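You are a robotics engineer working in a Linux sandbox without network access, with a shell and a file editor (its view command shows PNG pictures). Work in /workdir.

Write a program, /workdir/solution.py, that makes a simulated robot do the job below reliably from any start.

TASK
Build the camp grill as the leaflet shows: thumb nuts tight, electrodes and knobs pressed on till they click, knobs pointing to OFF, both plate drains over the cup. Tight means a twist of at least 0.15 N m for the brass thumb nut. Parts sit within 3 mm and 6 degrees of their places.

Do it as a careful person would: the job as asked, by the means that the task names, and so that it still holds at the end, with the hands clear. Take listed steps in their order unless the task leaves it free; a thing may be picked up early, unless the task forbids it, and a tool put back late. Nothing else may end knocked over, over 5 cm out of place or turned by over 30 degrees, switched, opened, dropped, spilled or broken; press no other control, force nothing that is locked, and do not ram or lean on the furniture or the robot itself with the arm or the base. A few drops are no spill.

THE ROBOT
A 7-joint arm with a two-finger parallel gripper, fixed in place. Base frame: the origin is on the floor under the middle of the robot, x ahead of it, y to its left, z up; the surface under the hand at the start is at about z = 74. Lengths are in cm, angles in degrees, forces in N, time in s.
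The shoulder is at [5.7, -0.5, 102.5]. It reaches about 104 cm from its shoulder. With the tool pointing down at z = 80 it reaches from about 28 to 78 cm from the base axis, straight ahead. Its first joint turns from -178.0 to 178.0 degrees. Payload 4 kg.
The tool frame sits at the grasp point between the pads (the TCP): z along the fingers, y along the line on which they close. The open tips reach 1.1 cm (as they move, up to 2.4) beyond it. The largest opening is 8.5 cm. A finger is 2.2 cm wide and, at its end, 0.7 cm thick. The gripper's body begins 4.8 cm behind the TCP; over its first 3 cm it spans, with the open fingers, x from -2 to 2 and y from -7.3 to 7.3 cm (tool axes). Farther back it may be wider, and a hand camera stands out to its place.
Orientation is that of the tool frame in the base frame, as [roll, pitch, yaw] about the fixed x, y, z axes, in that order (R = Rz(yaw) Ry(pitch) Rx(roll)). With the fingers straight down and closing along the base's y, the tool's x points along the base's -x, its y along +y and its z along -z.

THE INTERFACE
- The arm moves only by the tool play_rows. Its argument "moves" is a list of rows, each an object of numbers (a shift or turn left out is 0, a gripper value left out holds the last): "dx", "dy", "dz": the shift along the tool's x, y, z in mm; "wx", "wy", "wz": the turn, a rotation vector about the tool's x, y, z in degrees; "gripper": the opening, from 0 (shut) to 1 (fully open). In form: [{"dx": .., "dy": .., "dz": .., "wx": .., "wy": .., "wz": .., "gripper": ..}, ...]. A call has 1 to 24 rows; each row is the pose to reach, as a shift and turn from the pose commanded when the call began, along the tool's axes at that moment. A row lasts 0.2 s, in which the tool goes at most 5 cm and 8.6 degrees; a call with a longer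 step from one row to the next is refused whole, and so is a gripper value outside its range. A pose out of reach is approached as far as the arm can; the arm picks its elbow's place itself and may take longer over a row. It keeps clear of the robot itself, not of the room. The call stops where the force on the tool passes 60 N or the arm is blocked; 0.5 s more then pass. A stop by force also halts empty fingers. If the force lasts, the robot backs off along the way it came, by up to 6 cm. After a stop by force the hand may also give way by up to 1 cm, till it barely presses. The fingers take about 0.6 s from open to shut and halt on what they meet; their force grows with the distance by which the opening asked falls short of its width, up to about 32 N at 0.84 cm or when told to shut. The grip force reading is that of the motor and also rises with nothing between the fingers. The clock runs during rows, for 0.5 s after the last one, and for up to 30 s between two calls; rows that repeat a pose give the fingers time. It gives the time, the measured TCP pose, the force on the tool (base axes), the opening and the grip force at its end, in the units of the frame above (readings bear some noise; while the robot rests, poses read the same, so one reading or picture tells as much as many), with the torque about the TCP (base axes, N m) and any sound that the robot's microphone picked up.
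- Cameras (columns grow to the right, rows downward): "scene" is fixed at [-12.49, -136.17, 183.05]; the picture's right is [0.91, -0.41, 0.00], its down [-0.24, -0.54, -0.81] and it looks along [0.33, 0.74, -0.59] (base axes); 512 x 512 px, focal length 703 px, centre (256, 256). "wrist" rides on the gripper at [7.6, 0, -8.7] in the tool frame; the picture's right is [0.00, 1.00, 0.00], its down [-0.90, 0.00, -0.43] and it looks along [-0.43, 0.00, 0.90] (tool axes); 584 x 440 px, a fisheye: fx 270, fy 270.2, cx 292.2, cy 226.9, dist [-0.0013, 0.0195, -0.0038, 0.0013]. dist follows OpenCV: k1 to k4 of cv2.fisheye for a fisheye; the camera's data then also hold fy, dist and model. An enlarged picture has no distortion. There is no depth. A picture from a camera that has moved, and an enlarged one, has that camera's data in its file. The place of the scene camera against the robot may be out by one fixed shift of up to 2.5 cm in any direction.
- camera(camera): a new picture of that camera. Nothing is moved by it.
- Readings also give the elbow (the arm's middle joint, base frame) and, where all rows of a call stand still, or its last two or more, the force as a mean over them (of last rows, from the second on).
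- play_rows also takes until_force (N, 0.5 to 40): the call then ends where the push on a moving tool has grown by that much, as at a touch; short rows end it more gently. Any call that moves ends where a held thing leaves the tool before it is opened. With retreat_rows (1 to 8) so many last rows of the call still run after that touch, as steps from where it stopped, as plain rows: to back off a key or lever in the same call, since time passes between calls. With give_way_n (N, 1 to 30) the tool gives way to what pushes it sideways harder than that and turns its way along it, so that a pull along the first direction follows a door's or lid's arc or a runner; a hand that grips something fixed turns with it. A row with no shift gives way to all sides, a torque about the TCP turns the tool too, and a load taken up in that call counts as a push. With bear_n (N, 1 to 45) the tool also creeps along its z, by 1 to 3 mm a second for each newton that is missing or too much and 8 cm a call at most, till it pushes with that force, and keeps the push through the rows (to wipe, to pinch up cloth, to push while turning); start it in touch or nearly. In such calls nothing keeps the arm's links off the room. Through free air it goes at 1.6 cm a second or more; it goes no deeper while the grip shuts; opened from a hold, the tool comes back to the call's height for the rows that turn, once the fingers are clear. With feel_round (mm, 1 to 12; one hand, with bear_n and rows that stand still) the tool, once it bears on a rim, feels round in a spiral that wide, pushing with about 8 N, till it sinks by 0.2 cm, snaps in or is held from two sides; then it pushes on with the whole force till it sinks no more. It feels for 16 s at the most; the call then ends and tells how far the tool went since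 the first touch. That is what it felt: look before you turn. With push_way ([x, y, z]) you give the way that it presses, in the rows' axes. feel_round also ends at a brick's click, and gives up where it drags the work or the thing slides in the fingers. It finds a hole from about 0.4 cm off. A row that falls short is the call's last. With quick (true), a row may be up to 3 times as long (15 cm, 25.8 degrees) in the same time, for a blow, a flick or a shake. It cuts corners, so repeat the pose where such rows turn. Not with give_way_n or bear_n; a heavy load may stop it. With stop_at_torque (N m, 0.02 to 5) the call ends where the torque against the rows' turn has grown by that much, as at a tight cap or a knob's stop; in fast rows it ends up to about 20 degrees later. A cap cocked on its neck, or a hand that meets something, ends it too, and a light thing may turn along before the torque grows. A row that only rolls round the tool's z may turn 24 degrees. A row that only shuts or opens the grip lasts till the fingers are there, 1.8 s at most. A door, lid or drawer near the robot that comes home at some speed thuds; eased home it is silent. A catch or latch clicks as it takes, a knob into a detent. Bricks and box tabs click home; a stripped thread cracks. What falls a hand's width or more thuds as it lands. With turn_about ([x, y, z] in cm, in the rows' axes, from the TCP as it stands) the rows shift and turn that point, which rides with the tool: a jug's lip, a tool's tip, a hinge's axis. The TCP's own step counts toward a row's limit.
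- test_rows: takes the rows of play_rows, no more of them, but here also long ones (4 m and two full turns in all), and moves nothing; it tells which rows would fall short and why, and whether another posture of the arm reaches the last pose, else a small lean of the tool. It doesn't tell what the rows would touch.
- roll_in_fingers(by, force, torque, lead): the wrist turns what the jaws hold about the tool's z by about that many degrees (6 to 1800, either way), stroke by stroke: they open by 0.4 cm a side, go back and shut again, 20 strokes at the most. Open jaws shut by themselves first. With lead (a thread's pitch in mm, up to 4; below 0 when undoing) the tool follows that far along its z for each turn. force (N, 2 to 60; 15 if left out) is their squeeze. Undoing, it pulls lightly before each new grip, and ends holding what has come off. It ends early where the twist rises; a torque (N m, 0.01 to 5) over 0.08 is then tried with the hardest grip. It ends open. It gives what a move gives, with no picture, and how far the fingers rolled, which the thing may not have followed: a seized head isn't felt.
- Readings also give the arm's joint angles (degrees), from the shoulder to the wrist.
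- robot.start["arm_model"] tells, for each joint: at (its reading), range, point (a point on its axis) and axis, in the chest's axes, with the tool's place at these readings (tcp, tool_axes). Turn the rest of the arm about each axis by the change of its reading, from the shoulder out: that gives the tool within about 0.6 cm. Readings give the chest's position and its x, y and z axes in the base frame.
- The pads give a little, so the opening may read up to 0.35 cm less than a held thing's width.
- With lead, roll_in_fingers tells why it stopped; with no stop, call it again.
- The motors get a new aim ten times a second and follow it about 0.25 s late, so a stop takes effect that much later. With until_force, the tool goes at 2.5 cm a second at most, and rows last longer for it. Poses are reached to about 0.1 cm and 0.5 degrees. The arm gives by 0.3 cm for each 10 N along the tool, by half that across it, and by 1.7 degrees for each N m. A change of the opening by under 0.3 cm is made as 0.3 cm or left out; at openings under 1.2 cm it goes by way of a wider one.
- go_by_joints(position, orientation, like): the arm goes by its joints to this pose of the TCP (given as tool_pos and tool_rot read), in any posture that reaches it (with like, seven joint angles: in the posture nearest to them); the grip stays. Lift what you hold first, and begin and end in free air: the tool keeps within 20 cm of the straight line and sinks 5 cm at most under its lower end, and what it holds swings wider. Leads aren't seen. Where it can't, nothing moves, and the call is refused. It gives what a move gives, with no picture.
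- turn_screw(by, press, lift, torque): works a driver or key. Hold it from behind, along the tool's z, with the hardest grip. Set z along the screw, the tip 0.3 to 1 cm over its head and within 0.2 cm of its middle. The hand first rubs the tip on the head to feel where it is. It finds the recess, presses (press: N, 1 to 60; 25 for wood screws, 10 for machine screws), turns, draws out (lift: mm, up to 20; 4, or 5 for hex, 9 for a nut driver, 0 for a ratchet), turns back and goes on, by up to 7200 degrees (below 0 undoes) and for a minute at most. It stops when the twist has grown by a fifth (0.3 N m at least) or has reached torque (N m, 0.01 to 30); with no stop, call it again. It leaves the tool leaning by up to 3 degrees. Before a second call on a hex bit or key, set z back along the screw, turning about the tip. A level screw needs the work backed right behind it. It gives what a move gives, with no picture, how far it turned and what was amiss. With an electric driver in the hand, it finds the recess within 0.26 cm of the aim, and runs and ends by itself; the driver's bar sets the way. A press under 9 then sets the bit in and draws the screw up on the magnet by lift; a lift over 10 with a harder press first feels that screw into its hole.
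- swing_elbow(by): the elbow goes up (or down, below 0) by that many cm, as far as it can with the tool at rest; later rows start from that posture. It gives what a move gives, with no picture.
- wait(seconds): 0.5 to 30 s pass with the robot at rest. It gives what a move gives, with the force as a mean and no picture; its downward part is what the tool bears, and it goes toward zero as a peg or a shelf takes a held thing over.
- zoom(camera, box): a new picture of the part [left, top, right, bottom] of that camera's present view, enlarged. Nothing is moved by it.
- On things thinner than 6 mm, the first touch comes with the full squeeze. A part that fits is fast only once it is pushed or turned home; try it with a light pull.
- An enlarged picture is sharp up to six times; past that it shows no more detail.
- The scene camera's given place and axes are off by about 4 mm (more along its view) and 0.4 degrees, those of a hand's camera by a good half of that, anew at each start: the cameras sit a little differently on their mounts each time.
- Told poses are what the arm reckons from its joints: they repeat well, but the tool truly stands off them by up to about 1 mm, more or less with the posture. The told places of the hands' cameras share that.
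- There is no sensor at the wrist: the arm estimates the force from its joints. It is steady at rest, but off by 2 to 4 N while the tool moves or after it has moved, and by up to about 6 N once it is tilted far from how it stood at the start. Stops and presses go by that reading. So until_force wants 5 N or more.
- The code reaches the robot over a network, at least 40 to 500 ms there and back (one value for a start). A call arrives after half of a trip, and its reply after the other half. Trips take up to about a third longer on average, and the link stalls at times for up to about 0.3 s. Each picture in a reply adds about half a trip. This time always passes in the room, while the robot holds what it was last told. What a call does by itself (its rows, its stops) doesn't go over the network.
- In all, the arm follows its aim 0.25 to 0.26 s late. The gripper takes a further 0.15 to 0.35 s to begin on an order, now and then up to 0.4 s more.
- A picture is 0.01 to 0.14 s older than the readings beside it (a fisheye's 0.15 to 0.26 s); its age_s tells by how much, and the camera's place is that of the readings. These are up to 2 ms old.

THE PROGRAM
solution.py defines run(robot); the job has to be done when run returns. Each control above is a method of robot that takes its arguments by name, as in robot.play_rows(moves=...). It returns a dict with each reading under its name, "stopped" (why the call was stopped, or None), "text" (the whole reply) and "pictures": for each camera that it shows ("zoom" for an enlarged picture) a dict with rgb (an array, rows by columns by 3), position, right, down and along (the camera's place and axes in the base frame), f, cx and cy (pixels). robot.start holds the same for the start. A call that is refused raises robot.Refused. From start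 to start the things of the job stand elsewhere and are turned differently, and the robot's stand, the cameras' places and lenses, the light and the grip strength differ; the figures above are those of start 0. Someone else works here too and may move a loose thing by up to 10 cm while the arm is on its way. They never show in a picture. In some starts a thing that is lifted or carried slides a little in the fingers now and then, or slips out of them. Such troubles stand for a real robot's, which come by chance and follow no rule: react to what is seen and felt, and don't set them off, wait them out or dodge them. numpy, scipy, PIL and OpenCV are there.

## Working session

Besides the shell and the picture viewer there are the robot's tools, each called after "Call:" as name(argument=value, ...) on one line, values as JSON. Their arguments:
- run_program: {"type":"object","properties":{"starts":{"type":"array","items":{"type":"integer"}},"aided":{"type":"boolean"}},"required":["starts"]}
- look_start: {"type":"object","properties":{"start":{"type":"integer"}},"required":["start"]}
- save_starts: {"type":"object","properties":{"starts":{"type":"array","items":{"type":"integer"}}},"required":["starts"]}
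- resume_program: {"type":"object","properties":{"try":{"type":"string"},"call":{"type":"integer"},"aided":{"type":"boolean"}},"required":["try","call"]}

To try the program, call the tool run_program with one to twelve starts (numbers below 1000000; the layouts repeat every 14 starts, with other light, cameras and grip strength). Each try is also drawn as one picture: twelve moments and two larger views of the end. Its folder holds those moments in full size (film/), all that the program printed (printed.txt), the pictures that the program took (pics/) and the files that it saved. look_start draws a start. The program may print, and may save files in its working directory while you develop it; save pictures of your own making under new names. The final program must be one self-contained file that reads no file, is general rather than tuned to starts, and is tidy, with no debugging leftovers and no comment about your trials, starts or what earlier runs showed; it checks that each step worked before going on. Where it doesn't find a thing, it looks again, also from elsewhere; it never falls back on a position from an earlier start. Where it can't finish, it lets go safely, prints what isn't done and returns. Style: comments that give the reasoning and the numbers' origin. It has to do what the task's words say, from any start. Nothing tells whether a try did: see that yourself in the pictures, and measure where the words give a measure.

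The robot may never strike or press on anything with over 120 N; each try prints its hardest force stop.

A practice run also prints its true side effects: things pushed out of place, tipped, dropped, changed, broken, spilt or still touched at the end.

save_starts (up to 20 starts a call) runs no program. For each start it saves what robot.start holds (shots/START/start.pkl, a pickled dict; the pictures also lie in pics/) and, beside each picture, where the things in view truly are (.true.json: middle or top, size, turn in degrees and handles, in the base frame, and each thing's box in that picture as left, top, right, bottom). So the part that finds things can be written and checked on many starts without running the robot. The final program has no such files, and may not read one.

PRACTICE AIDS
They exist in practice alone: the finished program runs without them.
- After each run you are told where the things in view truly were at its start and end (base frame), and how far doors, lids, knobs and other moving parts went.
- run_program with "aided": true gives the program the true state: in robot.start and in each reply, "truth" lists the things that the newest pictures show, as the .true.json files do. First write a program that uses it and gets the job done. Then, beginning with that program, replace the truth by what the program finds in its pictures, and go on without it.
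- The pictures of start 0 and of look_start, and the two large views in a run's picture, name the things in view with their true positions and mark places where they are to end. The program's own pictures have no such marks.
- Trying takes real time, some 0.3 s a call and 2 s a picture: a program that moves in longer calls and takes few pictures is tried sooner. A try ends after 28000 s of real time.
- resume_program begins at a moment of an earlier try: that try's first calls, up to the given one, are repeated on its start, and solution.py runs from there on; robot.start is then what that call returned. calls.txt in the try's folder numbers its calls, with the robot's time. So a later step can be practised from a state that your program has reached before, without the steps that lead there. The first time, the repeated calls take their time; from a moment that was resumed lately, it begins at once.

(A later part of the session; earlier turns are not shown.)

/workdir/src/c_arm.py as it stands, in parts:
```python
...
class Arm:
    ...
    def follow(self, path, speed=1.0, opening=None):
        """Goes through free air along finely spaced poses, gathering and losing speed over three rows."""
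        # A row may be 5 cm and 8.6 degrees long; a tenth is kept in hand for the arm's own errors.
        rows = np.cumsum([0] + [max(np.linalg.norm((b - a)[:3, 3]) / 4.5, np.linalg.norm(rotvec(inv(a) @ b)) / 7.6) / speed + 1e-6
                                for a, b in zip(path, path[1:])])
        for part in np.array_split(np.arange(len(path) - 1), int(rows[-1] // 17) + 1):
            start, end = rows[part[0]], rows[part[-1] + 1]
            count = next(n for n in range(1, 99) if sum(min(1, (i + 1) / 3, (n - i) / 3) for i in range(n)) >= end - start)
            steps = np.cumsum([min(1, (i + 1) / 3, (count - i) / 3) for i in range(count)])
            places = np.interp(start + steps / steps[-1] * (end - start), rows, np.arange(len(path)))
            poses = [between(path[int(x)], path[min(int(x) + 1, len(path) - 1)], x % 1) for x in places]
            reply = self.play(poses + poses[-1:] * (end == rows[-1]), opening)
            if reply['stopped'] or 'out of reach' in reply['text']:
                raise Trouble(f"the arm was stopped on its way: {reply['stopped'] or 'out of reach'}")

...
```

```bash
cd /workdir && cat src/d_finder.py src/e_world.py
```

```text
# ---------------------------------------------------------------- finding things by colour, in views laid flat

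def ramp(x, low, high):
    return np.clip((x - low) / (high - low), 0, 1)


def outline_of(picture, solids, T):
    """A mask of the pixels that these solids cover."""
    mask = np.zeros(picture.rgb.shape[:2], np.uint8)
    for solid in solids:
        ends = solid.corners[:, None], solid.corners[None]
        points = np.concatenate([(ends[0] + (ends[1] - ends[0]) * t).reshape(-1, 3) for t in (0.25, 0.5, 1)]) \
            if len(solid.corners) <= 12 else solid.corners
        cv2.fillConvexPoly(mask, cv2.convexHull(picture.pixel(apply(T, points)).clip(-3000, 3000).astype(np.int32)), 1)
    return mask


def log_colours(picture):
    r, g, b = np.log(picture.rgb.astype(np.float32) + 3).transpose(2, 0, 1)
    return g, r - g, b - g


def wood_colour(pictures):
    """The table's colour: that of the lighter half of all warm pixels, as the floor is of a darker wood."""
    g, red, blue = np.concatenate([np.reshape(log_colours(p), (3, -1))[:, ::7] for p in pictures], axis=1)
    warm = (red - blue > 0.45) & (blue < -0.25)
    warm &= g >= np.median(g[warm])
    return np.median([g[warm], red[warm], blue[warm]], axis=1)


def colours_of(picture, shown, wood):
    """Each pixel's share in a few colour classes, judged against the table's wood so that light and cast drop out.

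    In logarithms against that wood, anything grey has 0.4 more blue and 0.2 less red than green,
    the box's paint 0.45 less red, brass 0.2 to 0.6 less blue, and the black plates 1.1 less of all.
    """
    g, red, blue = (a - float(b) for a, b in zip(log_colours(picture), wood))
    weight = (shown & (abs(red) < 0.08) & (abs(blue) < 0.1)) * np.exp(5 * g).clip(0, 1.5)
    near = [cv2.blur(cv2.blur(x, (81, 81)), (81, 81)) for x in (weight * g, weight)]
    light = g - near[0] / (near[1] + 0.02)
    detail = g - cv2.blur(g, (11, 11))
    neutral, brass, dim = ramp(blue, 0.13, 0.28), ramp(-blue, 0.07, 0.22) * ramp(-red, -0.3, -0.2), ramp(-light, 0.4, 0.75)
    green = ramp(-red, 0.28, 0.38) * ramp(-blue, -0.5, -0.4)
    return {'wood': (1 - neutral) * (1 - brass) * (1 - dim) * ramp(-red, -0.16, -0.08), 'brass': brass, 'green': green,
            'neutral': neutral * (1 - green), 'grey': neutral * (1 - green) * (1 - dim), 'dark': dim * ramp(blue, 0.05, 0.2) * (1 - green),
            'white': neutral * ramp(light, -0.1, 0.12), 'red': ramp(red, 0.12, 0.35),
            'hole': ramp(-detail, 0.15, 0.5), 'shine': ramp(detail, 0.05, 0.3) * ramp(blue, 0.05, 0.2), 'brightness': g}


def patch(x0, x1, y0, y1, count=4):
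    return np.array([(x, y) for x in np.linspace(x0, x1, count) for y in np.linspace(y0, y1, count)])


def frame(x, y0, y1):
    return np.array([p for p in patch(-x, x, y0, y1, 7) if abs(p[0]) == x or p[1] in (y0, y1)])


def ring(r, y=0.0):
    return circle(0, y, 0, r, 12)[:, :2]


def flanks(x, y0, y1):
    return np.array([(s * x, y) for s in (-1, 1) for y in np.linspace(y0, y1, 8)])


def rails(half, *ys):
    return np.array([(x, y) for x in np.linspace(-half, half, 12) for y in ys])


# How each thing looks from above: the height at which to lay the views flat, the step of the search (cm, degrees),
# and regions of its own frame with the colour that they show (~ for "anything but"). The first one holds the origin.
LOOKS = {
    'box': (5.0, 1.0, 6, [('neutral', patch(-13, 13, -4, 10)), ('green', patch(-14, -4, -11.5, -7)), ('green', patch(4, 14, -11.5, -7))]),
    'leaflet': (0.3, 0.5, 3, [('grey', rails(20, 0.5)), ('grey', patch(-19, 19, 1, 9, 7)), ('~neutral', rails(20, -0.9))]),
    'plate': (2.0, 0.75, 6, [('dark', patch(-6.9, 6.9, -7.6, 8.8, 7)), ('~dark', frame(8.9, -9.6, 10.8))]),
    'tent': (1.4, 0.5, 10, [('neutral', patch(-2, 2, -4.3, 4.3)), ('dark', patch(-2, 2, -4.3, 4.3)), ('~neutral', frame(3.2, -5.7, 5.7))]),
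    'knob': (2.7, 0.25, 10, [('neutral', patch(-1, 1, -1, 0.1)), ('red', patch(-0.1, 0.1, 0.55, 0.9, 2)), ('dark', patch(-0.2, 0.2, -1.3, 0, 3)),
                             ('grey', flanks(1.15, -0.5, 0.5))]),
    'burner': (1.7, 0.25, 4, [('neutral', patch(-0.3, 0.3, -5.5, 6.6, 9)), ('~neutral', flanks(1.8, -6, 6.5)), ('~neutral', patch(0, 0, 8, 8.5, 2))]),
    'cup': (3.5, 0.25, 10, [('neutral', patch(-2.4, 2.4, -1.5, 1.5)), ('~neutral', frame(3.6, -2.7, 2.7)), ('shine', frame(2.66, -1.76, 1.76))]),
    'guards': (8.55, 0.25, 2, [('shine', rails(4.3, 0)), ('shine', rails(4.3, RACK_PITCH)), ('shine', rails(7.2, -RACK_PITCH)),
                               ('~shine', rails(4.3, -4.4, -2.6, -0.9, 0.9, 2.6, 4.4)), ('~shine', flanks(7, 0, 0))]),
    'back guard': (8.55, 0.25, 2, [('shine', rails(7.2, 0)), ('~shine', rails(7.2, -0.9, 0.9))]),
    'side guard': (8.55, 0.25, 3, [('shine', rails(4.3, 0)), ('~shine', rails(4.3, -0.9, 0.9)), ('~shine', flanks(7, -0.1, 0.1))]),
    'block': (1.8, 0.25, 5, [('wood', patch(-1.2, 1.2, -1.2, 1.2)), ('hole', ring(0.12) + (BLOCK_HOLE_X, 0)), ('hole', ring(0.12) - (BLOCK_HOLE_X, 0)),
                             ('wood', frame(3.5, -1.3, 1.3))]),
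    'nut': (1.7, 0.25, 360, [('brass', ring(0.7)), ('~brass', ring(2.2)), ('~neutral', ring(0.8))]),
    'electrode': (0.9, 0.25, 15, [('white', patch(-0.3, 0.3, 0.25, 1.5)), ('~neutral', flanks(1.3, -1, 2)), ('neutral', patch(0, 0, -0.8, -0.2, 3)),
                                  ('~white', ring(2.6, 0.5))]),
}
CELL = 0.25


class Overview:
    """Wrist pictures of a stretch of the table, from which things are picked out one by one."""

    def __init__(self, pictures, low, high, level, wood):
        self.pictures, self.low, self.level = pictures, np.array(low[:2], float), level
        self.size = np.ceil(np.subtract(high[:2], low[:2])).astype(int)
        self.shown, self.log = [], []
        for picture in pictures:
            rows, columns = np.indices(picture.rgb.shape[:2])
            # A fisheye picture is black beyond about 64 degrees from its axis.
            shown = np.hypot(columns - picture.centre[0], rows - picture.centre[1]) < (9 if picture.dist is None else 1.08) * picture.focal[0]
            for shape, T, _ in picture.blockers:
                ahead = [s for s in shape.solids if apply(inv(picture.pose) @ T, s.corners)[:, 2].min() > 0.5]
                shown &= cv2.dilate(outline_of(picture, ahead, T), np.ones((7, 7))) == 0
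            self.shown.append(shown)
            picture.colours = colours_of(picture, shown, wood)
        self.area = np.ones(self.size * round(1 / CELL), bool)

    def remove(self, shape, T):
        """Blanks a thing that is accounted for, so that no other is found in its place."""
        for picture, shown in zip(self.pictures, self.shown):
            covered = cv2.findNonZero(outline_of(picture, shape.solids, T))
            if covered is not None:
                shown &= cv2.dilate(cv2.fillConvexPoly(np.zeros(shown.shape, np.uint8), cv2.convexHull(covered), 1), np.ones((5, 5))) == 0

    def flat(self, names, height):
        """Maps (x by y) of these colours at a height over the table; near and steep views count most."""
        x, y = np.meshgrid(*(a + 0.5 + np.arange(n) for a, n in zip(self.low, self.size)), indexing='ij')
        points = np.stack([x, y, np.full(x.shape, self.level + height)], -1)
        maps, total = {name: 0 for name in names}, 1e-4
        for picture, shown in zip(self.pictures, self.shown):
            pixels, weight = (cv2.resize(a.astype(np.float32), self.area.shape[::-1]) for a in
                              (picture.pixel(points), (40 / np.linalg.norm(points - picture.eye, axis=-1)) ** 8))
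            weight = weight * picture.inside(pixels, 2) * (sample(shown.astype(np.uint8), pixels) > 0)
            total = total + weight
            maps = {name: maps[name] + weight * sample(picture.colours[name], pixels) for name in names}
        return {name: (maps[name] / total * self.area).astype(np.float32) for name in names}

    def keep_to_table(self):
        """Limits the search to the rectangle round the large, light, even stretches of wood."""
        maps = self.flat(['wood', 'brightness'], 0)
        step = cv2.morphologyEx(cv2.blur(maps['brightness'], (3, 3)), cv2.MORPH_GRADIENT, np.ones((5, 5)))
        wood = cv2.morphologyEx(((maps['wood'] > 0.6) & (step < 0.15)).astype(np.uint8), cv2.MORPH_OPEN, np.ones((9, 9)))
        _, labels, stats, _ = cv2.connectedComponentsWithStats(wood)
        large = 1 + np.flatnonzero(stats[1:, cv2.CC_STAT_AREA] > 0.1 * stats[1:, cv2.CC_STAT_AREA].max())
        bright = np.array([np.percentile(maps['brightness'][labels == i], 80) for i in large])
        large = large[bright > bright.max() - 0.3]
        corners = cv2.boxPoints(cv2.minAreaRect(cv2.findNonZero(np.isin(labels, large).astype(np.uint8))))
        self.area = cv2.fillConvexPoly(np.zeros_like(wood), corners.astype(np.int32), 1) > 0
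        return self.low + CELL * corners[:, ::-1]

    def bare_places(self):
        """Points, 2 cm apart, round which the table is plain wood for 3 cm."""
        maps = self.flat(['wood', 'brightness'], 0)
        step = cv2.morphologyEx(cv2.blur(maps['brightness'], (3, 3)), cv2.MORPH_GRADIENT, np.ones((5, 5)))
        plain = cv2.erode(((maps['wood'] > 0.7) & (step < 0.11)).astype(np.uint8), np.ones((25, 25)))
        return lifted(self.low + 8 * CELL * np.argwhere(plain[::8, ::8]), self.level)

    def candidates(self, look, most):
        """The best places for a look, as (score, pose on the table)."""
        height, step, turn, regions = LOOKS[look]
        maps = self.flat({name.lstrip('~') for name, _ in regions}, height)
        stride = round(step / CELL)
        seeds = cv2.blur(maps[regions[0][0]], (5, 5))[::stride, ::stride]
        if look == 'block':
            seeds = seeds * cv2.dilate(maps['hole'], np.ones((19, 19)))
        places = np.argwhere(seeds > 0.25 * seeds.max() + 0.01) * stride
        if not len(places):
            return []
        yaws = np.arange(0, 360, turn)
        scores = np.ones((len(places), len(yaws)), np.float32)
        for name, points in regions:
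            offsets = np.array([points @ rot(EZ, yaw)[:2, :2].T for yaw in yaws]) / CELL
            live = np.nonzero(scores > 0.3 * scores.max())
            mean = np.concatenate([sample(maps[name.lstrip('~')], (places[i, None] + offsets[j])[..., ::-1]).mean(1) for i, j in
                                   zip(*(np.array_split(k, 1 + len(k) // 30000) for k in live))])
            kept = scores[live] * (1 - mean if name[0] == '~' else mean)
            scores[:] = 0
            scores[live] = kept
            if not kept.any():
                return []
        best, found = scores.max(1), []
        while len(found) < most and best.max() > 0:
            i = best.argmax()
            found.append((float(best[i]), flat_pose(*(self.low + CELL * (places[i] + 0.5)), self.level, yaws[scores[i].argmax()])))
            apart = (places - places[i]) * CELL @ found[-1][1][:2, :2]
            best[(np.abs(apart) < np.abs(regions[0][1]).max(0) + 1.8).all(1)] = 0
        return found


# ---------------------------------------------------------------- from a likely place to a thing with a pose

class Thing:
    def __init__(self, kind, T):
        self.kind, self.shape, self.pose = kind, SHAPES[kind], T
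        self.placed = False

    @property
    def middle(self):
        return apply(self.pose, self.shape.middle)

    @property
    def corners(self):
        return apply(self.pose, self.shape.corners)

    def freedom(self, shift, turn):
        """How it may be off while it rests: burners also slope in their cradle, and guards lean in their rack."""
        own = {'burner': [(0, 0, 0.2, 0, 0, 0), (0, 0, 0, 2, 0, 0), (0, 0, 0, 0, 4, 0)],
               'guard': [(2 * shift, 0, 0, 0, 0, 0), (0, 0, 0, 2, 0, 0)]}.get(self.kind.split()[-1], np.zeros((0, 6)))
        return np.r_[on_table(shift, turn), in_axes(self.pose, own)]


def in_axes(T, twists):
    return (np.reshape(twists, (-1, 2, 3)) @ T[:3, :3].T).reshape(-1, 6)


LYING = pose(rot(EX, -90), (0, 0, 0.65))  # an electrode on its side, pin along y
HALF_TURNS = [flat_pose(0, 0, 0, yaw) for yaw in (0, 180)]
IN_RACK = [(kind, flat_pose(0, i * RACK_PITCH, RACK_FLOOR)) for i, kind in ((-1, 'back guard'), (0, 'side guard'), (1, 'side guard'))]

# What a look may turn out to be: each choice is a list of kinds with their poses in the look's frame.
READINGS = {
    'plate': [[(kind, flat_pose(0, 0.6, 0, yaw) @ flat_pose(0, -0.6, 0))] for kind in ('flat plate', 'ribbed plate') for yaw in (0, 90, 180, 270)],
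    'guards': [[(kind, turn @ T) for kind, T in IN_RACK] for turn in HALF_TURNS],
    'back guard': [[('back guard', flat_pose(0, 0, RACK_FLOOR))]],
    'side guard': [[('side guard', flat_pose(0, 0, RACK_FLOOR))]],
    'burner': [[('burner', flat_pose(0, 0.3, 0) @ turn @ rest)] for turn in HALF_TURNS for rest in (flat_pose(0, 0, 0.9), pose(rot(EX, 4), (0, 0, 1.5)))],
    'nut': [[('nut', flat_pose(0, 0, 0, yaw))] for yaw in (0, 30)],
    'electrode': [[('electrode', flat_pose(0, 0.9, 0) @ turn @ flat_pose(0, -0.9, 0) @ LYING)] for turn in HALF_TURNS],
}
# How far a look's place and turn may be off (cm, degrees): long things slide along their look.
VAGUE = {'box': (0.8, 3), 'leaflet': (1.5, 2), 'plate': (0.6, 3), 'burner': (0.7, 2), 'guards': (0.6, 2), 'nut': (0.3, 12),
         'knob': (0.3, 12), 'electrode': (0.3, 10)}
OUTLINE = {'plate': lambda p: (np.abs(p[:, 2] - 1.3) > 0.25) | (np.abs(p[:, 0]) > 6.2) | (p[:, 1] < -7)}  # all but the faint ribs


def lifted(points, z):
    return np.c_[points, np.full(len(points), z)]


# Small spots that tell a thing's front from its back, and the plates apart: drain lip, brass ring, pointer, shank.
SIGNS = {
    'flat plate': [('dark', lifted(patch(5.3, 6.7, -9.2, -8.7), 1.12))],
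    'ribbed plate': [('dark', lifted(patch(-6.7, -5.3, -9.2, -8.7), 1.12))],
    'burner': [('~neutral', lifted(patch(-0.2, 0.2, -6.8, -6.45), 0.92)), ('neutral', lifted(flanks(0.7, 4.4, 6.4), 0.22))],
    'knob': [('red', lifted(patch(-0.08, 0.08, 0.55, 0.95), 2.77))],
    'electrode': [('neutral', lifted(patch(-0.1, 0.1, -0.34, -0.34), -0.6)), ('neutral', lifted(patch(-0.1, 0.1, -0.34, -0.34), -0.9)),
                  ('~neutral', lifted(flanks(0.35, -0.1, -0.1), 2.5))],
}


def signs_shown(thing, pictures):
    """A factor from 0.2 to 1 for each of the thing's signs; a sign that no picture shows counts half."""
    factor = 1.0
    for name, spots in SIGNS.get(thing.kind, ()):
        seen, points = [0.5], apply(thing.pose, spots)
        for picture in pictures:
            pixels = picture.pixel(points)
            free = picture.inside(pixels) & ~picture.blocked(points) & ~thing.shape.hides(spots, apply(inv(thing.pose), picture.eye))
            seen += list(sample(picture.colours[name.lstrip('~')], pixels[None])[0][free])
        factor *= 0.2 + 0.8 * (1 - np.mean(seen) if name[0] == '~' else np.mean(seen))
    return factor


def best_views(pictures, thing, most):
    middle = thing.middle[None]
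    views = [p for p in pictures if p.inside(p.pixel(middle), 8)[0] and not p.blocked(middle)[0]]
    return sorted(views, key=lambda p: np.linalg.norm(p.eye - middle))[:most]


def recognise(overview, look, count):
    """The best `count` sets of things with this look, by their colours and by how their edges fit, with their scores."""
    found = []
    for colour, T in overview.candidates(look, count + 2):
        if len(found) >= count and colour < 0.5 * found[count - 1][2]:
            break
        tried = []
        for reading in READINGS.get(look, [[(look, np.eye(4))]]):
            things, fits, signs = [Thing(kind, T @ rest) for kind, rest in reading], [], 1.0
            for thing in things:
                views = best_views(overview.pictures, thing, 4)
                thing.pose, shown, _ = fit(thing.shape, thing.pose, views[:3], thing.freedom(*VAGUE.get(look, (0.4, 5))), keep=OUTLINE.get(look))
                fits.append(shown)
                signs *= signs_shown(thing, views)
            tried.append((np.mean(fits) * signs, np.mean(fits), things))
        _, shown, things = max(tried, key=lambda x: x[0])
        found.append((shown * np.sqrt(colour), things, colour))
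        overview.log.append((look, round(colour, 2), [f'{x[1]:.2f}/{x[0] / (x[1] + 1e-9):.2f}' for x in tried]))
    chosen = []
    for score, things, _ in sorted(found, key=lambda x: -x[0]):
        if all(np.linalg.norm((things[0].middle - other[0].middle)[:2]) > 1.5 for _, other in chosen):
            chosen.append((score, things))
    return chosen[:count]


# ---------------------------------------------------------------- what stands where, and what the hand may touch

def cloud(shape, spacing):
    """Points all over a shape, from the lines between the corners of each solid."""
    points = []
    for solid in shape.solids:
        corners = solid.corners[::1 + len(solid.corners) // 40]
        shares = np.linspace(0, 1, int(2 * solid.radius / spacing) + 2)[:, None, None, None]
        points.append((corners[:, None] * shares + corners[None] * (1 - shares)).reshape(-1, 3))
    points = np.concatenate(points)
    cells, first = np.unique(np.floor(points / spacing), axis=0, return_index=True)
    return np.r_[points[first], shape.corners]


@functools.lru_cache(64)
def finger_cloud(opening):
    return cloud(Shape(hand_shape(opening).solids[1:], (), 5.0), 0.45)


@functools.lru_cache(16)
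def thing_cloud(kind):
    return cloud(SHAPES[kind], 1.5)


WRIST_CLOUD = cloud(WRIST, 1.5)


class Relief:
    """The height of everything on the table, as maps in which the things are grown sideways by a few margins."""
    CELL, LOW, SIZE = 0.2, np.array([-60.0, -120.0]), (950, 1200)
    MARGINS = (0.8, 0.4, 0.0)

    def __init__(self, things, level):
        self.level = level
        heights = np.full(self.SIZE, level, np.float32)
        for thing in things:
            for solid in thing.shape.solids:
                cells = (apply(thing.pose, solid.corners)[:, :2] - self.LOW) / self.CELL
                (i0, j0), (i1, j1) = np.clip([cells.min(0), cells.max(0) + 2], 0, self.SIZE).astype(int)
                normals = solid.planes[:, :3] @ thing.pose[:3, :3].T
                room = (normals @ thing.pose[:3, 3] - solid.planes[:, 3] + 0.03
                        - (self.LOW + self.CELL * np.mgrid[i0:i1, j0:j1].transpose(1, 2, 0)) @ normals[:, :2].T)
                slope = np.where(np.abs(normals[:, 2]) < 1e-4, 1e-4, normals[:, 2])
                top, bottom = (room / slope)[..., slope > 0].min(-1), (room / slope)[..., slope < 0].max(-1)
                heights[i0:i1, j0:j1] = np.maximum(heights[i0:i1, j0:j1], np.where(top > bottom, top, level))
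        self.maps = {margin: cv2.dilate(heights, cv2.getStructuringElement(cv2.MORPH_ELLIPSE, (2 * round(margin / self.CELL) + 1,) * 2))
                     for margin in (*self.MARGINS, 1.6)}

    def above(self, points, margin):
        """How far the lowest of these points is above what lies under it."""
        i, j = np.clip(np.rint((points[:, :2] - self.LOW) / self.CELL), 0, np.subtract(self.SIZE, 1)).astype(int).T
        return float((points[:, 2] - self.maps[margin][i, j]).min())

    def room(self, T, opening):
        """The margin that the fingers have round them at this pose, or None where the hand would touch."""
        wrist = apply(T, WRIST_CLOUD)
        # The low wooden stands, up to 2 cm high, may be missing from the maps.
        if wrist[:, 2].min() > self.level + 2 and self.above(wrist, 0.8) > 0.2:
            fingers = apply(T, finger_cloud(round(opening, 1)))
            return next((margin for margin in self.MARGINS if self.above(fingers, margin) > -0.02), None)


class World:
    def __init__(self, level, wood):
        self.level, self.wood = level, wood
        self.things = []
        self.bare = np.zeros((0, 3))  # places where the table was seen to be clear

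    def all(self, kind):
        return [thing for thing in self.things if thing.kind == kind]

    def relief(self, without=None):
        return Relief([thing for thing in self.things if thing is not without], self.level)


def route(model, relief, start, goal, opening, load=None):
    """Finely spaced poses from start to goal: up, round the robot and down, as low and as direct as is clear.

    load holds the points of a carried thing in the tool frame.
    """
    a, b = model.polar(start), model.polar(goal)
    points = np.r_[WRIST_CLOUD, finger_cloud(round(opening, 1))[::6], np.zeros((0, 3)) if load is None else load]
    # Near its ends the way may be as tight as the ends themselves are.
    ends = [(T, min(1.5, relief.above(apply(T, points), 1.6)) - 0.1) for T in (start, goal)]
    for rise, radius in sorted(itertools.product((0, 3, 6, 10, 15, 22), (99, 64, 52, 42)), key=lambda x: x[0] + (99 - x[1]) / 6):
        tops = [np.r_[v[0], min(v[1], radius), max(a[2], b[2]) + rise, v[3:]] for v in (a, b)]
        for top in tops:
            top[3:5] *= 1 if radius > 60 else 0.4
        stops = [a, *tops, b]
        path = [start] + [model.from_polar(u + (v - u) * t) for u, v in zip(stops, stops[1:])
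                          for t in np.linspace(0, 1, int(np.abs((v - u) / [2, 1.5, 1.5, 3, 3, 6]).max()) + 2)[1:]]
        least = min(0, model.ease(start), model.ease(goal)) - 1
        if all(model.ease(T) > least and relief.above(apply(T, points), 1.6) >
               min([1.5] + [gap for end, gap in ends if np.linalg.norm((T - end)[:2, 3]) < 1]) for T in path):
            return path
    raise Trouble('there is no clear way')
```

```bash
cd /workdir && cat src/f_plans.py src/g_job.py
```

```text
# ---------------------------------------------------------------- grasps, and the moves that take a thing to its place

class Grasp:
    """A tool pose in a thing's frame. `gap` is the opening on the way in; `cost` ranks it among the others."""

    def __init__(self, point, camera_heading, lean, width, lowest, gap, cost=0.0, rest=np.eye(4), final=True):
        # A lean turns the tool about the closing line, above 0 with the camera up. The pads' lowest corner comes down
        # to `lowest`, and the stretch of the pads that lies at the point's height is centred on the point.
        R = hand_down(camera_heading) @ rot(EY, lean)
        end = tip(width)
        outline = np.array([(-1.1, 0, end - PAD_LENGTH), (-1.1, 0, end), (1.1, 0, end), (1.1, 0, end - PAD_LENGTH)]) @ R.T
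        outline = np.linspace(outline, np.roll(outline, -1, axis=0), 80).reshape(-1, 3)
        lift = lowest - outline[:, 2].min()
        along = outline[outline[:, 2] + lift < point[2]] @ towards(camera_heading)
        along = along[outline[outline[:, 2] + lift < point[2], 2] + lift > point[2] - 0.06]
        place = np.array([point[0], point[1], lift]) - (along.min() + along.max()) / 2 * towards(camera_heading)
        self.pose = inv(rest) @ pose(R, place)
        self.width, self.gap, self.final = width, min(gap, FULL_OPENING), final
        self.cost = cost + abs(lean) / 10


def plate_grasps(s):
    """The rim is pinched with one pad inside; the outer side rim is nearest to the plate's weight and always free."""
    return [Grasp(point, way + turn, lean, 0.35, 1.3, 1.7, cost)
            for point, way, cost in (((-s * 7.38, 0.6, 2), 90, 0), ((0, 9.33, 2), 0, 2)) for turn in (0, 180) for lean in (0,)]


def guard_grasps(half):
    return [Grasp((x, 0, 7.4), 0, lean, 0.3, 6.7, 2.0, abs(x) / 2) for x, lean in ((0, 0), (-1, 15), (-2, 30))]


GRASPS = {
    'burner': [Grasp((0, -0.9, 0), way, lean, 1.8, -0.68, 3.4, cost) for way, cost in ((90, 0), (-90, 2)) for lean in (0, -12, 12, 25)],
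    'nut': [Grasp((0, 0, 1.5), 0, 0, 2.15, 0.95, 4.0)] +
           [Grasp((0, 0, 1.3), 0, lean, 2.15, 0.3, 4.0, final=False) for lean in (-15, 15, 30, 42, 54)],
    # Lying, the electrode is taken from over its pin, so that the hand is still above it once it stands.
    'electrode': [Grasp((0, 1.0, 0.65), 90 * np.sign(-lean or 1), lean, 1.3, 0.12, 2.8, -abs(lean) / 10 + cost, LYING)
                  for lean, cost in ((-40, 1), (-35, 1.5), (50, 1), (57, 1.5))] +
                 [Grasp((0, 0.85, 0.65), way, lean, 1.3, 0.15, 2.8, 0, LYING, False) for way in (90, -90) for lean in (0, -15, 15, 30, 42)] +
                 [Grasp((0, 0, 1.0), 0, lean, 1.3, 0.3, 2.6) for lean in (0, 12, 24)],
    'tent': [Grasp((0, y, 0.6), 90, lean, 4.82, 0.15, 6.4, abs(y) / 2) for y in (0, -1.6, 1.6) for lean in (0, -12, 15, 30)],
    'knob': [Grasp((0, -0.1, 2.3), way, lean, 1.14, 1.78, 3.0, final=abs(lean) < 20) for way in (90, -90) for lean in (0, 15, 30)] +
            [Grasp((0, 0, 0.6), way, lean, 3.82, 0.15, 5.6, 2, final=False) for way in range(0, 360, 45) for lean in (0, 20, 35, 48)],
    'cup': [Grasp((0, 0, 3.3), 90, lean, 5.6, 2.5, 7.2, final=lean < 20) for lean in (0, 15)] +
           [Grasp((0, 0, 2.5), way, lean, width, 1.5, width + 1.8, 1, final=False) for way, width in ((90, 5.6), (0, 3.8)) for lean in (0, 20, 35, 48)],
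    'flat plate': plate_grasps(1), 'ribbed plate': plate_grasps(-1),
    'back guard': guard_grasps(8.9), 'side guard': guard_grasps(5.8),
}
# Turns about its own z that leave a thing looking the same.
TWINS = {'nut': 6, 'electrode': 24, 'tent': 2, 'cup': 2, 'back guard': 2, 'side guard': 2}
HOVER = 7.0


class Place:
    """A pose for a thing: `final` in the grill, a `hole` of the wooden block, or else on the table."""

    def __init__(self, T, final=False, hole=None):
        self.pose, self.final, self.hole = T, final, hole


def holds(model, relief, kind, place, setting):
    """For each grasp that works at a place: its cost there, and the thing's pose that goes with it."""
    count, found = TWINS.get(kind, 1), {}
    for index, grasp in enumerate(GRASPS[kind]):
        if place.final and not grasp.final:
            continue
        for k in range(count):
            T = place.pose @ flat_pose(0, 0, 0, 360 * k / count)
            tool = T @ grasp.pose
            if abs(tool[2, 1]) > 0.13 or tool[2, 2] > -0.5:
                continue
            ease = min(model.ease(tool), model.ease(shifted(tool, HOVER * EZ)))
            if ease > 0:
                # A thing is set down with the fingers opened by only 0.3 cm a side, and may drop the last bit into a hole.
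                room = relief.room(shifted(tool, 0.35 * EZ * (setting and kind == 'electrode')), grasp.width + 0.6 if setting else grasp.gap)
                if room is not None:
                    cost = grasp.cost / 2 + 4 * (0.8 - room) + max(0, 25 - ease) / 6 + abs(model.polar(tool)[5]) / 300
                    found[index] = min(found.get(index, (99, None)), (cost, T), key=lambda x: x[0])
    return found


def resting_places(world, model, relief, thing, goal):
    """Where a thing may be set down on its way, to be taken afresh: on bare table, or an electrode in the block."""
    reach = np.linalg.norm((world.bare - model.column)[:, :2], axis=1)
    order = np.argsort(np.abs(reach - 56) + 0.15 * np.linalg.norm(world.bare - thing.middle, axis=1))
    rest = LYING if thing.kind == 'electrode' else flat_pose(0, 0, -thing.shape.corners[:, 2].min())
    spots, places = [], []
    for spot in world.bare[order]:
        round_it = np.concatenate([circle(*spot[:2], world.level + 0.1, r) for r in np.arange(0, thing.shape.radius + 3, 1.5)])
        if all(np.linalg.norm(spot - other) > 9 for other in spots) and relief.above(round_it, 1.6) > 0:
            spots.append(spot)
            places += [Place(flat_pose(*spot, heading(spot - model.column) + yaw) @ rest) for yaw in range(0, 360, 45)]
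            if len(spots) == 3:
                break
    if thing.kind == 'electrode':
        places += [Place(stand.pose @ flat_pose(x, 0, BLOCK_TOP), hole=stand) for stand in world.all('block') for x in (-BLOCK_HOLE_X, BLOCK_HOLE_X)]
    return places


def plan(world, model, thing, goal):
    """The cheapest chain of moves to the goal, as (grasp, pose when taken, place, pose when set down) for each move."""
    relief = world.relief(without=thing)
    here = holds(model, relief, thing.kind, Place(thing.pose), False)
    there = holds(model, relief, thing.kind, goal, True)

    def move(taken, set_down, place):
        shared = [(taken[i][0] + set_down[i][0] + 6, i) for i in taken if i in set_down]
        cost, i = min(shared, default=(np.inf, None))
        return cost, [] if i is None else [(GRASPS[thing.kind][i], taken[i][1], place, set_down[i][1])]

    best = move(here, there, goal)
    if best[0] > 15 and here and there:
        stops = [(place, holds(model, relief, thing.kind, place, True), holds(model, relief, thing.kind, place, False))
                 for place in resting_places(world, model, relief, thing, goal)]
        reached = [move(here, set_down, place) for place, set_down, _ in stops]
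        for _ in range(2):
            for (cost, chain), (_, _, taken) in zip(list(reached), stops):
                last = move(taken, there, goal)
                best = min(best, (cost + last[0], chain + last[1]), key=lambda x: x[0])
                for k, (place, set_down, _) in enumerate(stops):
                    step = move(taken, set_down, place)
                    reached[k] = min(reached[k], (cost + step[0], chain + step[1]), key=lambda x: x[0])
    if not np.isfinite(best[0]):
        raise Trouble(f'the hand cannot take the {thing.kind} where it lies' if not here else f'the {thing.kind} cannot be brought to its place')
    return best


# The leaflet's steps 2 to 9, each with its kind and its pose in the box's frame.
STEPS = [('burner', flat_pose(s * BURNER_X, STUD_Y - TAB_HOLE_Y, BURNER_Z)) for s in (-1, 1)] + \
        [('nut', flat_pose(s * BURNER_X, STUD_Y, BURNER_Z + 0.2)) for s in (-1, 1)] + \
        [('electrode', flat_pose(s * SOCKET_X, SOCKET_Y, SOCKET_TOP)) for s in (-1, 1)] + \
        [('tent', flat_pose(s * BURNER_X, 0.11, SADDLE_TOP)) for s in (-1, 1)] + \
        [('knob', flat_pose(s * STEM_X, STEM_Y, DECK_TOP + 0.2)) for s in (-1, 1)] + \
        [('cup', flat_pose(0, RECESS_Y, 3.0))] + \
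        [('flat plate', flat_pose(-7.7, 2.08, RIM_TOP - 0.8)), ('ribbed plate', flat_pose(7.7, 2.08, RIM_TOP - 0.8))] + \
        [('back guard', flat_pose(0, BACK_SLOT_Y, CLIP_FLOOR))] + \
        [('side guard', flat_pose(s * SIDE_SLOT_X, SIDE_SLOT_Y, CLIP_FLOOR, 90)) for s in (-1, 1)]


# ---------------------------------------------------------------- the job

def calibrate(shape, T, pictures):
    """Finds the wrist camera's error on its mount, along with the pose of a shape seen with the hand turned several ways."""
    freedom = np.diag([0.3, 0.3, 0.3, 0, 0, 1])[[0, 1, 2, 5]]
    spread = np.r_[np.ones(4), [0.15] * 3, [0.2] * 3]  # the mount is off by some 2.5 mm and 0.25 degrees in all
    mount, so_far = np.eye(4), np.zeros(10)
    for width in (6, 4, 2.5, 1.6, 1.3, 1.3):
        pivot = apply(T, shape.middle)
        found = [Edges(shape, T, picture, 0.5, 1500) for picture in pictures]
        jacobians = [np.c_[e.motion(pivot) @ freedom.T, -e.motion(e.picture.eye) @ in_axes(e.picture.pose, np.eye(6)).T] for e in found]
        step, _ = settle(found, jacobians, spread, 0 * spread, so_far, (width, width, 0.8 * width, 0.8 * width))
        so_far += step
        T, mount = moved(T, step[:4] @ freedom, pivot), mount @ moved(np.eye(4), step[4:], np.zeros(3))
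        for picture in pictures:
            picture.mount = mount
    return T, mount


def around(point, radius):
    return point + radius * np.array(list(itertools.product((-1, 1), repeat=3)))


def offset(A, B, point=(0, 0, 0)):
    """How far two poses differ: cm at a point of the thing, and degrees."""
    return float(np.linalg.norm(apply(A, point) - apply(B, point))), float(np.linalg.norm(rotvec(inv(A) @ B)))


KIT = {'box': 1, 'leaflet': 1, 'plate': 2, 'guards': 1, 'tent': 2, 'knob': 2, 'burner': 2, 'cup': 1, 'block': 1, 'nut': 2, 'electrode': 2}


class Job:
    def __init__(self, robot):
        self.arm = Arm(robot)
        self.model = self.arm.model
        self.world = self.box = None
        self.held = self.in_hand = None

    # ---- getting about

    def load(self):
        return None if self.held is None else apply(self.in_hand, thing_cloud(self.held.kind))

    def hover(self, T, opening, least=HOVER):
        """The pose over T at which the hand and its load are 1.5 cm clear of all that is below."""
        points = np.r_[WRIST_CLOUD, finger_cloud(round(opening, 1)), np.zeros((0, 3)) if self.held is None else self.load()]
        return shifted(T, EZ * max(least, min(14, 1.6 - self.world.relief(self.held).above(apply(T, points), 1.6))))

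    def travel(self, T, opening=None):
        width = max(self.arm.width, opening or 0)
        path = route(self.model, self.world.relief(self.held), self.arm.pose, T, width, self.load())
        self.arm.follow(path, 1.0 if self.held is None else 0.7, opening)

    def swing(self, polar):
        """A move high over the table, for use while it is not yet known what stands on it."""
        self.arm.follow([self.model.from_polar(v) for v in np.linspace(self.model.polar(self.arm.pose), polar, 40)])

    def look(self, points=None, without=None):
        """A wrist picture that knows what may hide the thing looked at."""
        picture = self.arm.look(points)
        if self.held:
            self.held.pose = self.arm.pose @ self.in_hand
        picture.blockers += [(thing.shape, thing.pose, 0.03) for thing in self.world.things
                             if thing is not without and np.linalg.norm((thing.middle - picture.eye)[:2]) < 20 + thing.shape.radius]
        return picture

    # ---- the first look round

    def survey(self):
        arm, start = self.arm, self.arm.robot.start
        pictures = [Picture(data) for data in start['pictures'].values()]
        first = Overview(pictures, (-40, -100), (110, 100), TABLE, wood_colour(pictures[:1])).candidates('box', 1)
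        here = self.model.polar(arm.pose)
        middle = heading(first[0][1][:3, 3] - self.model.column) if first else here[0]
        arm.reset(self.model.from_polar([here[0], 42, TABLE + 36, 0, 0, 110 * np.sign(start['joint angles'][6])]))
        pictures = []
        for i, bearing in enumerate(np.linspace(-63, 63, 8) * (1 if here[0] < middle else -1)):
            # By turns the camera looks at the near and at the far half of the table.
            self.swing([middle + bearing, *((38, TABLE + 33, 0, 0), (52, TABLE + 33, 0, -25))[i % 2], 0])
            pictures.append(arm.look())
        wood = wood_colour(pictures)
        box = recognise(Overview(pictures, (-40, -100), (110, 100), TABLE, wood), 'box', 1)[0][1][0]
        box.pose = fit(box.shape, box.pose, best_views(pictures, box, 4), np.diag([0.4, 0.4, 0.8, 0, 0, 1])[[0, 1, 2, 5]])[0]
        self.calibrate(box)
        for picture in pictures:
            picture.mount = arm.mount
        self.world, self.box = World(box.pose[2, 3], wood), box
        overview = Overview(pictures, (-40, -100), (120, 110), self.world.level, wood)
        overview.keep_to_table()
        self.world.bare = overview.bare_places()
        for look, count in KIT.items():
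            for _, things in [(1, [box])] if look == 'box' else recognise(overview, look, count):
                for thing in things:
                    self.world.things.append(thing)
                    overview.remove(thing.shape, thing.pose)
                    for picture in pictures:
                        picture.blockers.append((thing.shape, thing.pose, 0))

    def calibrate(self, box):
        arm, middle, pictures = self.arm, apply(box.pose, (0, 0, 5)), []
        bearing = heading(middle - self.model.column)
        for turn, lean in ((-120, 0), (0, -25), (120, 0), (0, 0)):
            R = rot(EZ, bearing) @ rot(EY, lean) @ hand_down(turn)
            eye = middle - (36 if lean else 33) * R @ rot(EY, -12) @ EZ  # 12 degrees off the tool's axis is the middle of the free view
            self.swing(self.model.polar(pose(R, eye - R @ arm.camera[:3, 3])))
            pictures.append(arm.look(box.corners))
        box.pose = fit(box.shape, box.pose, pictures, on_table(0.3, 1))[0]
        box.pose, arm.mount = calibrate(box.shape, box.pose, pictures)
        # The pads stand about 1 mm off the told pose, and it is they that have to meet the parts.
        arm.grip(3.0)
        pads = pads_shape(arm.width)
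        picture = arm.look(apply(arm.pose, pads.corners))
        picture.blockers = []
        T, shown, _ = fit(pads, arm.pose, [picture], np.diag([0.2, 0.2, 0.2, 0, 0, 0])[:3], keep=lambda p: (p[:, 0] > 0.6) | (abs(p[:, 1]) < 1.75))
        if shown > 0.3:
            arm.offset = inv(arm.told) @ T
        log('mount', arm.mount[:3, 3], rotvec(arm.mount), 'pads', arm.offset[:3, 3], shown, 'box', box.pose[:3, 3], heading(box.pose[:3, 0]))

    # ---- taking

    def inspect(self, thing):
        """Looks closely at a thing where it is thought to rest, and corrects its pose. False if it is not there."""
        picture = self.look(thing.corners if thing.shape.radius > 4 else around(thing.middle, thing.shape.radius + 0.2), thing)
        T, shown, _ = fit(thing.shape, thing.pose, [picture], thing.freedom(0.3, 8 if thing.shape.radius < 3 else 2))
        log('inspect', thing.kind, offset(T, thing.pose), shown)
        if shown > 0.25:
            thing.pose = T
        return shown > 0.25

    def take(self, thing, goal):
        """Picks a thing up for the first move toward its goal; returns where it is to be set down."""
        arm = self.arm
        for _ in range(5):
            grasp, thing.pose, place, target = plan(self.world, self.model, thing, goal)[1][0]
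            planned = thing.pose
            log('take', thing.kind, GRASPS[thing.kind].index(grasp), self.model.polar(planned @ grasp.pose), '->', self.model.polar(target @ grasp.pose))
            self.travel(self.hover(planned @ grasp.pose, FULL_OPENING), FULL_OPENING)
            if not self.inspect(thing):
                raise Trouble('not there')
            shift, turn = offset(thing.pose, planned)
            if shift > 1.5 or turn > 20:
                continue
            T = thing.pose @ grasp.pose
            arm.go(shifted(T, EZ * (arm.pose[2, 3] - T[2, 3])), opening=grasp.gap)
            arm.go(shifted(T, EZ * 2.5))
            short = arm.touch(T)
            log('short', short, (arm.pose - T)[:3, 3], arm.force)
            arm.grip(0)
            log('width', arm.width, arm.reply['gripper_force'], arm.force)
            if abs(arm.width + 0.15 - grasp.width) > 0.5:
                raise Trouble('missed')
            arm.holding, self.held, self.in_hand = grasp.width, thing, inv(grasp.pose)
            arm.go(self.hover(T, grasp.width, 3), 0.4)
            return grasp, place, target

    # ---- bringing

    def weigh_up(self):
        """Measures how the held thing sits in the fingers: it may have slid along the pads, or turned between them."""
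        thing, arm = self.held, self.arm
        T = arm.pose @ self.in_hand
        picture = self.look(apply(T, thing.shape.corners), thing)
        sigmas = {'burner': (4, 3, 0.5), 'nut': (1, 3, 6), 'flat plate': (3, 2, 0.5), 'ribbed plate': (3, 2, 0.5)}.get(thing.kind, (1, 3, 0.7))
        freedom = in_axes(arm.pose, np.diag([0.2, 0.05, 0.12, *sigmas]))
        T, shown, left = fit(thing.shape, T, [picture], freedom, apply(arm.pose, (0, 0, tip(arm.holding) - 0.6)))
        change = inv(arm.pose) @ T @ inv(self.in_hand)
        log('in hand', apply(change, (0, 0, 1.7)) - (0, 0, 1.7), rotvec(change), shown, left)
        self.in_hand = inv(arm.pose) @ T

    def sight(self, base, target):
        """Measures the box or the block afresh round a place on it, from where the hand is now; returns the place."""
        picture = self.look(around(target[:3, 3], 3.5), base)
        T, shown, left = fit(base.shape, base.pose, [picture], np.diag([0.15, 0.15, 0.05, 0, 0, 0.15])[[0, 1, 2, 5]], target[:3, 3])
        log('sight', (T @ inv(base.pose) @ target - target)[:3, 3], rotvec(inv(base.pose) @ T)[2], shown, left)
        return T @ inv(base.pose) @ target

    def tool_for(self, target):
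        return target @ inv(self.in_hand)

    def let_go(self, grasp):
        arm, thing = self.arm, self.held
        thing.pose = arm.pose @ self.in_hand
        self.held = None
        arm.grip(grasp.width + 0.7)
        arm.go(shifted(arm.pose, 2 * EZ), 0.3)
        arm.go(self.hover(arm.pose, FULL_OPENING, 3))

    def bring(self, grasp, place, target):
        arm, thing = self.arm, self.held
        self.travel(self.hover(self.tool_for(target), grasp.width, 4))
        self.weigh_up()
        if place.final:
            arm.go(shifted(self.tool_for(target), EZ * (ENTRY[thing.kind] + 0.7)), 0.6)
            target = self.sight(self.box, target)
            self.mate(grasp, target)
        else:
            arm.go(shifted(self.tool_for(target), EZ), 0.6)
            log('down', arm.touch(shifted(self.tool_for(target), -0.05 * EZ), 5, 0.25), arm.force)
            self.let_go(grasp)
            thing.pose = target

    def mate(self, grasp, target):
        arm, thing = self.arm, self.held
        T = self.tool_for(target)
        arm.go(shifted(T, EZ * (ENTRY[thing.kind] + 0.3)), 0.3)
        log('aim', (arm.pose - T)[:3, 3], rotvec(arm.pose @ inv(T)), arm.force)
        short = arm.touch(shifted(T, -0.3 * EZ), 6, 0.25) - 0.3
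        log('mate', short, (arm.pose - T)[:3, 3], arm.force, arm.reply['text'][:200])
        self.let_go(grasp)
        thing.pose, thing.placed = target, True

    def step(self, kind, T):
        goal = Place(self.box.pose @ T, True)
        thing = min((t for t in self.world.all(kind) if not t.placed), key=lambda t: np.linalg.norm(t.middle - self.model.column))
        while not thing.placed:
            self.bring(*self.take(thing, goal))


TABLE = 74.0
# How far over its place a part first meets the box.
ENTRY = {'burner': 1.6, 'nut': 1.2, 'electrode': 1.3, 'tent': 0.6, 'knob': 1.7, 'cup': 2.4, 'flat plate': 0.8, 'ribbed plate': 0.8,
         'back guard': 2.7, 'side guard': 2.7}
```

```bash
cd /workdir && cat harness.py solution.py dev.py tplan.py tfind.py mont.py; ls pics | head -50
```

```text
import sys; sys.path.insert(0,'/workdir')
import dev, pickle, time, traceback, os, cv2, numpy as np
G=vars(dev)
class Proxy:
    def __init__(s,r,n=0): s.r=r; s.n=n; s.start=r.start; s.Refused=r.Refused
    def __getattr__(s,k):
        f=getattr(s.r,k)
        def g(**a):
            s.n+=1; return f(**a)
        return g
P=None
def fmt(x):
    if isinstance(x,(float,np.floating)): return f'{x:.2f}'
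    if isinstance(x,(tuple,list,np.ndarray)): return '('+' '.join(fmt(y) for y in x)+')'
    return str(x)
def log(*a): print(f'[{P.n}]',*map(fmt,a),flush=True)
G['log']=log
_fit=G['fit']; LAST={}
def fit(shape,T,pictures,*a,**k):
    r=_fit(shape,T,pictures,*a,**k)
    if len(pictures)==1 and pictures[0].dist is None:
        name=[n for n,s in dev.SHAPES.items() if s is shape]; LAST[P.n]=LAST.get(P.n,0)+1
        cv2.imwrite(f'o{P.n:04d}_{LAST[P.n]}_{(name+["x"])[0].replace(" ","")}.jpg',dev.overlay(pictures[0],[(shape,r[0])],1,.7,k.get('keep')))
    return r
G['fit']=fit
def save(job,name):
    r=job.arm.robot; job.arm.robot=None
    shapes=[t.shape for t in job.world.things]
    for t in job.world.things: t.shape=None
    pickle.dump((P.n,job),open(f'ck_{name}.pkl','wb'))
    for t,s in zip(job.world.things,shapes): t.shape=s
    job.arm.robot=r; print(f'== checkpoint {name} call {P.n} clock {job.arm.reply["clock"]}',flush=True)
def restore(robot,path):
    n,job=pickle.load(open('/workdir/runs/'+path,'rb'))
    for t in job.world.things: t.shape=dev.SHAPES[t.kind]
    P.n=n; job.arm.robot=P
    return job
def begin(robot):
    global P
    P=Proxy(robot); return P
import sys; sys.path.insert(0,'/workdir')
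import harness as H
from dev import *
def run(robot):
    job=Job(H.begin(robot)); job.survey(); H.save(job,'survey')
    for t in job.world.things: print(t.kind,t.pose[:3,3].round(1),end='; ')
    for i in (0,1):
        job.step(*STEPS[i]); H.save(job,i)
import json, sys, os, glob, pickle
sys.path.insert(0,'/workdir/src')
for _f in sorted(glob.glob('/workdir/src/[a-y]_*.py')): exec(compile(open(_f).read(),_f,'exec'))
np.set_printoptions(precision=3,suppress=True,linewidth=170)
def load(path,mount=None):
    path=path[:-4] if path.endswith('.png') else path
    p=json.load(open(path+'.json')); p['rgb']=cv2.imread(path+'.png')[...,::-1].copy(); return Picture(p,mount)
def zooms(run,mount=None): return {int(f.split('/')[-1].split('_')[0]):load(f,mount) for f in sorted(glob.glob(f'/workdir/runs/{run}/pics/*zoom.png'))}
def overlay(pic,items,k=1,gamma=1.0,keep=None):
    im=(255*(pic.rgb/255.)**gamma).astype(np.uint8)[...,::-1].copy()
    if k!=1: im=cv2.resize(im,None,fx=k,fy=k,interpolation=cv2.INTER_CUBIC)
    for shape,T in items:
        e=Edges(shape,T,pic,0,5000,keep)
        for (u,v),s in zip(e.pixels,e.support()):
            cv2.circle(im,(int(((u+.5)*k-.5)*16),int(((v+.5)*k-.5)*16)),12,(0,255,0) if s>.4 else (255,0,255),-1,cv2.LINE_AA,4)
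    return im
def tile(ims,cols,out,size=None):
    if size: ims=[cv2.resize(i,None,fx=size/max(i.shape[:2]),fy=size/max(i.shape[:2]),interpolation=cv2.INTER_AREA) for i in ims]
    h=max(i.shape[0] for i in ims); w=max(i.shape[1] for i in ims)
    W=np.zeros((h*((len(ims)+cols-1)//cols),w*cols,3),np.uint8)
    for i,im in enumerate(ims): W[i//cols*h:i//cols*h+im.shape[0],i%cols*w:i%cols*w+im.shape[1]]=im
    cv2.imwrite(out,W)
def fit_params(build,params,T,pics,free,freedom,cal=None,rounds=6,reach=0.35,sig=0.2,verbose=True,pic_slack=0.0):
    """params dict; free names; freedom rows for the pose; cal: sigma vector(6) for the mount or None"""
    params=dict(params); freedom=np.asarray(freedom,float).reshape(-1,6); mount=pics[0].mount.copy()
    n=len(free); m=len(freedom); c=0 if cal is None else 6
    spread=np.r_[np.full(n,sig),np.ones(m),cal if c else []]; so_far=np.zeros(len(spread))
    for it in range(rounds):
        S=build(params); D=[(build({**params,k:params[k]+0.01},S.counts).points-S.points)/0.01 for k in free]
        pivot=apply(T,S.middle)
        found=[Edges(S,T,p,reach,1500) for p in pics]; found=[e for e in found if len(e.index)]
        Js=[]
        for e in found:
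            J=[np.array([((d[e.index]@T[:3,:3].T)*e.pull).sum(1) for d in D]).reshape(n,len(e.index)).T, e.motion(pivot)@freedom.T]
            if c:
                C=e.picture.pose; M=-e.motion(C[:3,3]); J.append(np.c_[M[:,:3]@C[:3,:3],M[:,3:]@C[:3,:3]])
            Js.append(np.concatenate(J,1))
        w=max(1.3,reach*found[0].scale*0.6*0.6**it)
        step,cov=settle(found,Js,spread,0*spread,so_far*0.3,(w,w,w*.8,w*.8,max(1.2,w*.7)))
        so_far+=step
        for k,s in zip(free,step): params[k]+=s
        T=moved(T,step[n:n+m]@freedom,pivot)
        if c:
            mount=mount@moved(np.eye(4),step[-6:],np.zeros(3))
            for p in pics: p.mount=mount
        if verbose: print(it,round(w,1),round(support(found),3),end=' | ')
    sd=np.sqrt(np.diag(cov))
    if verbose:
        print(); print(', '.join(f'{k}={params[k]:.3f}({s:.3f})' for k,s in zip(free,sd)))
        print('pose',T[:3,3],heading(T[:3,0]),rotvec(T),'mount',mount[:3,3],rotvec(mount))
    return params,T,mount
def rec(L):
    f=glob.glob(f'/workdir/runs/0[01][09]_start{L+14}/rec.pkl')[0]
    R,start=pickle.load(open(f,'rb')); return R,start
def survey(L):
    R,start=rec(L); pics=[]
    for r in R:
        if r[0]=='survey':
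            p=Picture(r[1]); p.blockers=[(hand_shape(8.5),r[2],.15)]; pics.append(p)
    return pics,start
from dev import *
import time
for L in map(int,sys.argv[1:]):
    R,start=rec(L); K=Kinematics(start); Wl,bare,level=pickle.load(open(f'world{L}.pkl','rb')); t0=time.time()
    W=World(level,None); W.bare=bare; W.things=[Thing(*x) for x in Wl]; B=W.all('box')[0].pose; print(L,len(bare),end=' ')
    for kind,T in STEPS:
        th=min([t for t in W.all(kind) if not t.placed],key=lambda t:np.linalg.norm(t.middle-K.column))
        try:
            c,ch=plan(W,K,th,Place(B@T,True)); print(f'{kind[:3]} {c:.0f}:'+'>'.join(str(GRASPS[kind].index(m[0]))+('h' if m[2].hole else '') for m in ch),end=' ')
        except Trouble as e: print('[',kind,'FAIL', 'take' if 'take' in str(e) else 'put',']',end=' ')
        th.pose=B@T; th.placed=True
    print(round(time.time()-t0))
from dev import *
import time
N={'box':'green fire box','flat plate':'flat','ribbed plate':'ribbed','tent':'tent','knob':'knob','burner':'burner','cup':'cup','side guard':'side wind','back guard':'back wind','nut':'nut','electrode':'electrode'}
CNT=dict(box=1,leaflet=1,plate=2,guards=1,tent=2,knob=2,burner=2,cup=1,block=1,nut=2,electrode=2)
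PER={'tent':180,'cup':180,'side guard':180,'back guard':180,'nut':60}
for L in map(int,sys.argv[1:]):
    pics,start=survey(L); t0=time.time(); cal=pickle.load(open('cal14.pkl','rb'))[L]
    for p in pics: p.mount=cal[1]
    O=Overview(pics,(-20,-90),(120,110),cal[0][2,3],wood_colour(pics)); tab=O.keep_to_table(); print(L,end=' '); W=[]; bare=O.bare_places()
    for k in CNT:
        for s,things in recognise(O,k,CNT[k]):
            for th in things:
                W.append((th.kind,th.pose))
                tr=[t for t in start['truth'] if N.get(th.kind,'zz') in t['name']]
                O.remove(th.shape,th.pose)
                if k in('box','leaflet'):
                    for p in pics: p.blockers.append((th.shape,th.pose,0))
                if not tr: continue
                t=min(tr,key=lambda t:np.linalg.norm(th.pose[:2,3]-t['centre'][:2])); d=np.linalg.norm(th.pose[:2,3]-t['centre'][:2])
                y=heading(th.pose[:3,2 if k=='electrode' else 0]); dy=wrap(y+180*(k=='electrode')-t['yaw'],PER.get(th.kind,360))
                if (d>.7 or abs(dy)>12) and not (k=='knob' and d>3): print(f'[{th.kind} {d:.1f} {dy:.0f}]',end='')
            print(f'{k[:3]} {s:.2f}',end=' ')
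    print(round(time.time()-t0,1))
    pickle.dump((W,bare,O.level),open(f'world{L}.pkl','wb'))
    if len(sys.argv)<4: print(*O.log,sep='\n')
import sys
from PIL import Image, ImageDraw
out,cols,size=sys.argv[1],int(sys.argv[2]),int(sys.argv[3]); fs=sys.argv[4:]
ims=[Image.open(f).convert('RGB') for f in fs]
for i,im in enumerate(ims):
    k=size/max(im.size); ims[i]=im.resize((int(im.width*k),int(im.height*k)),Image.LANCZOS)
w=max(i.width for i in ims);h=max(i.height for i in ims)
W=Image.new('RGB',(w*cols,h*((len(ims)+cols-1)//cols)))
for i,im in enumerate(ims):
    ImageDraw.Draw(im).text((2,2),fs[i].split('/')[-1][:-4],fill=(255,0,255)); W.paste(im,((i%cols)*w,(i//cols)*h))
W.save(out)
all_scene0.png
all_scene1.png
all_wrist0.png
all_wrist1.png
leaf1.png
leaf2.png
m1.png
m2.png
m3.png
m4.png
```

```bash
cd /workdir && sed -i 's/poses\[-1:\] \* (end == rows\[-1\])/poses[-1:] * int(end == rows[-1])/' src/c_arm.py && grep -n "int(end ==" src/c_arm.py
```

```text
112:            reply = self.play(poses + poses[-1:] * int(end == rows[-1]), opening)
```

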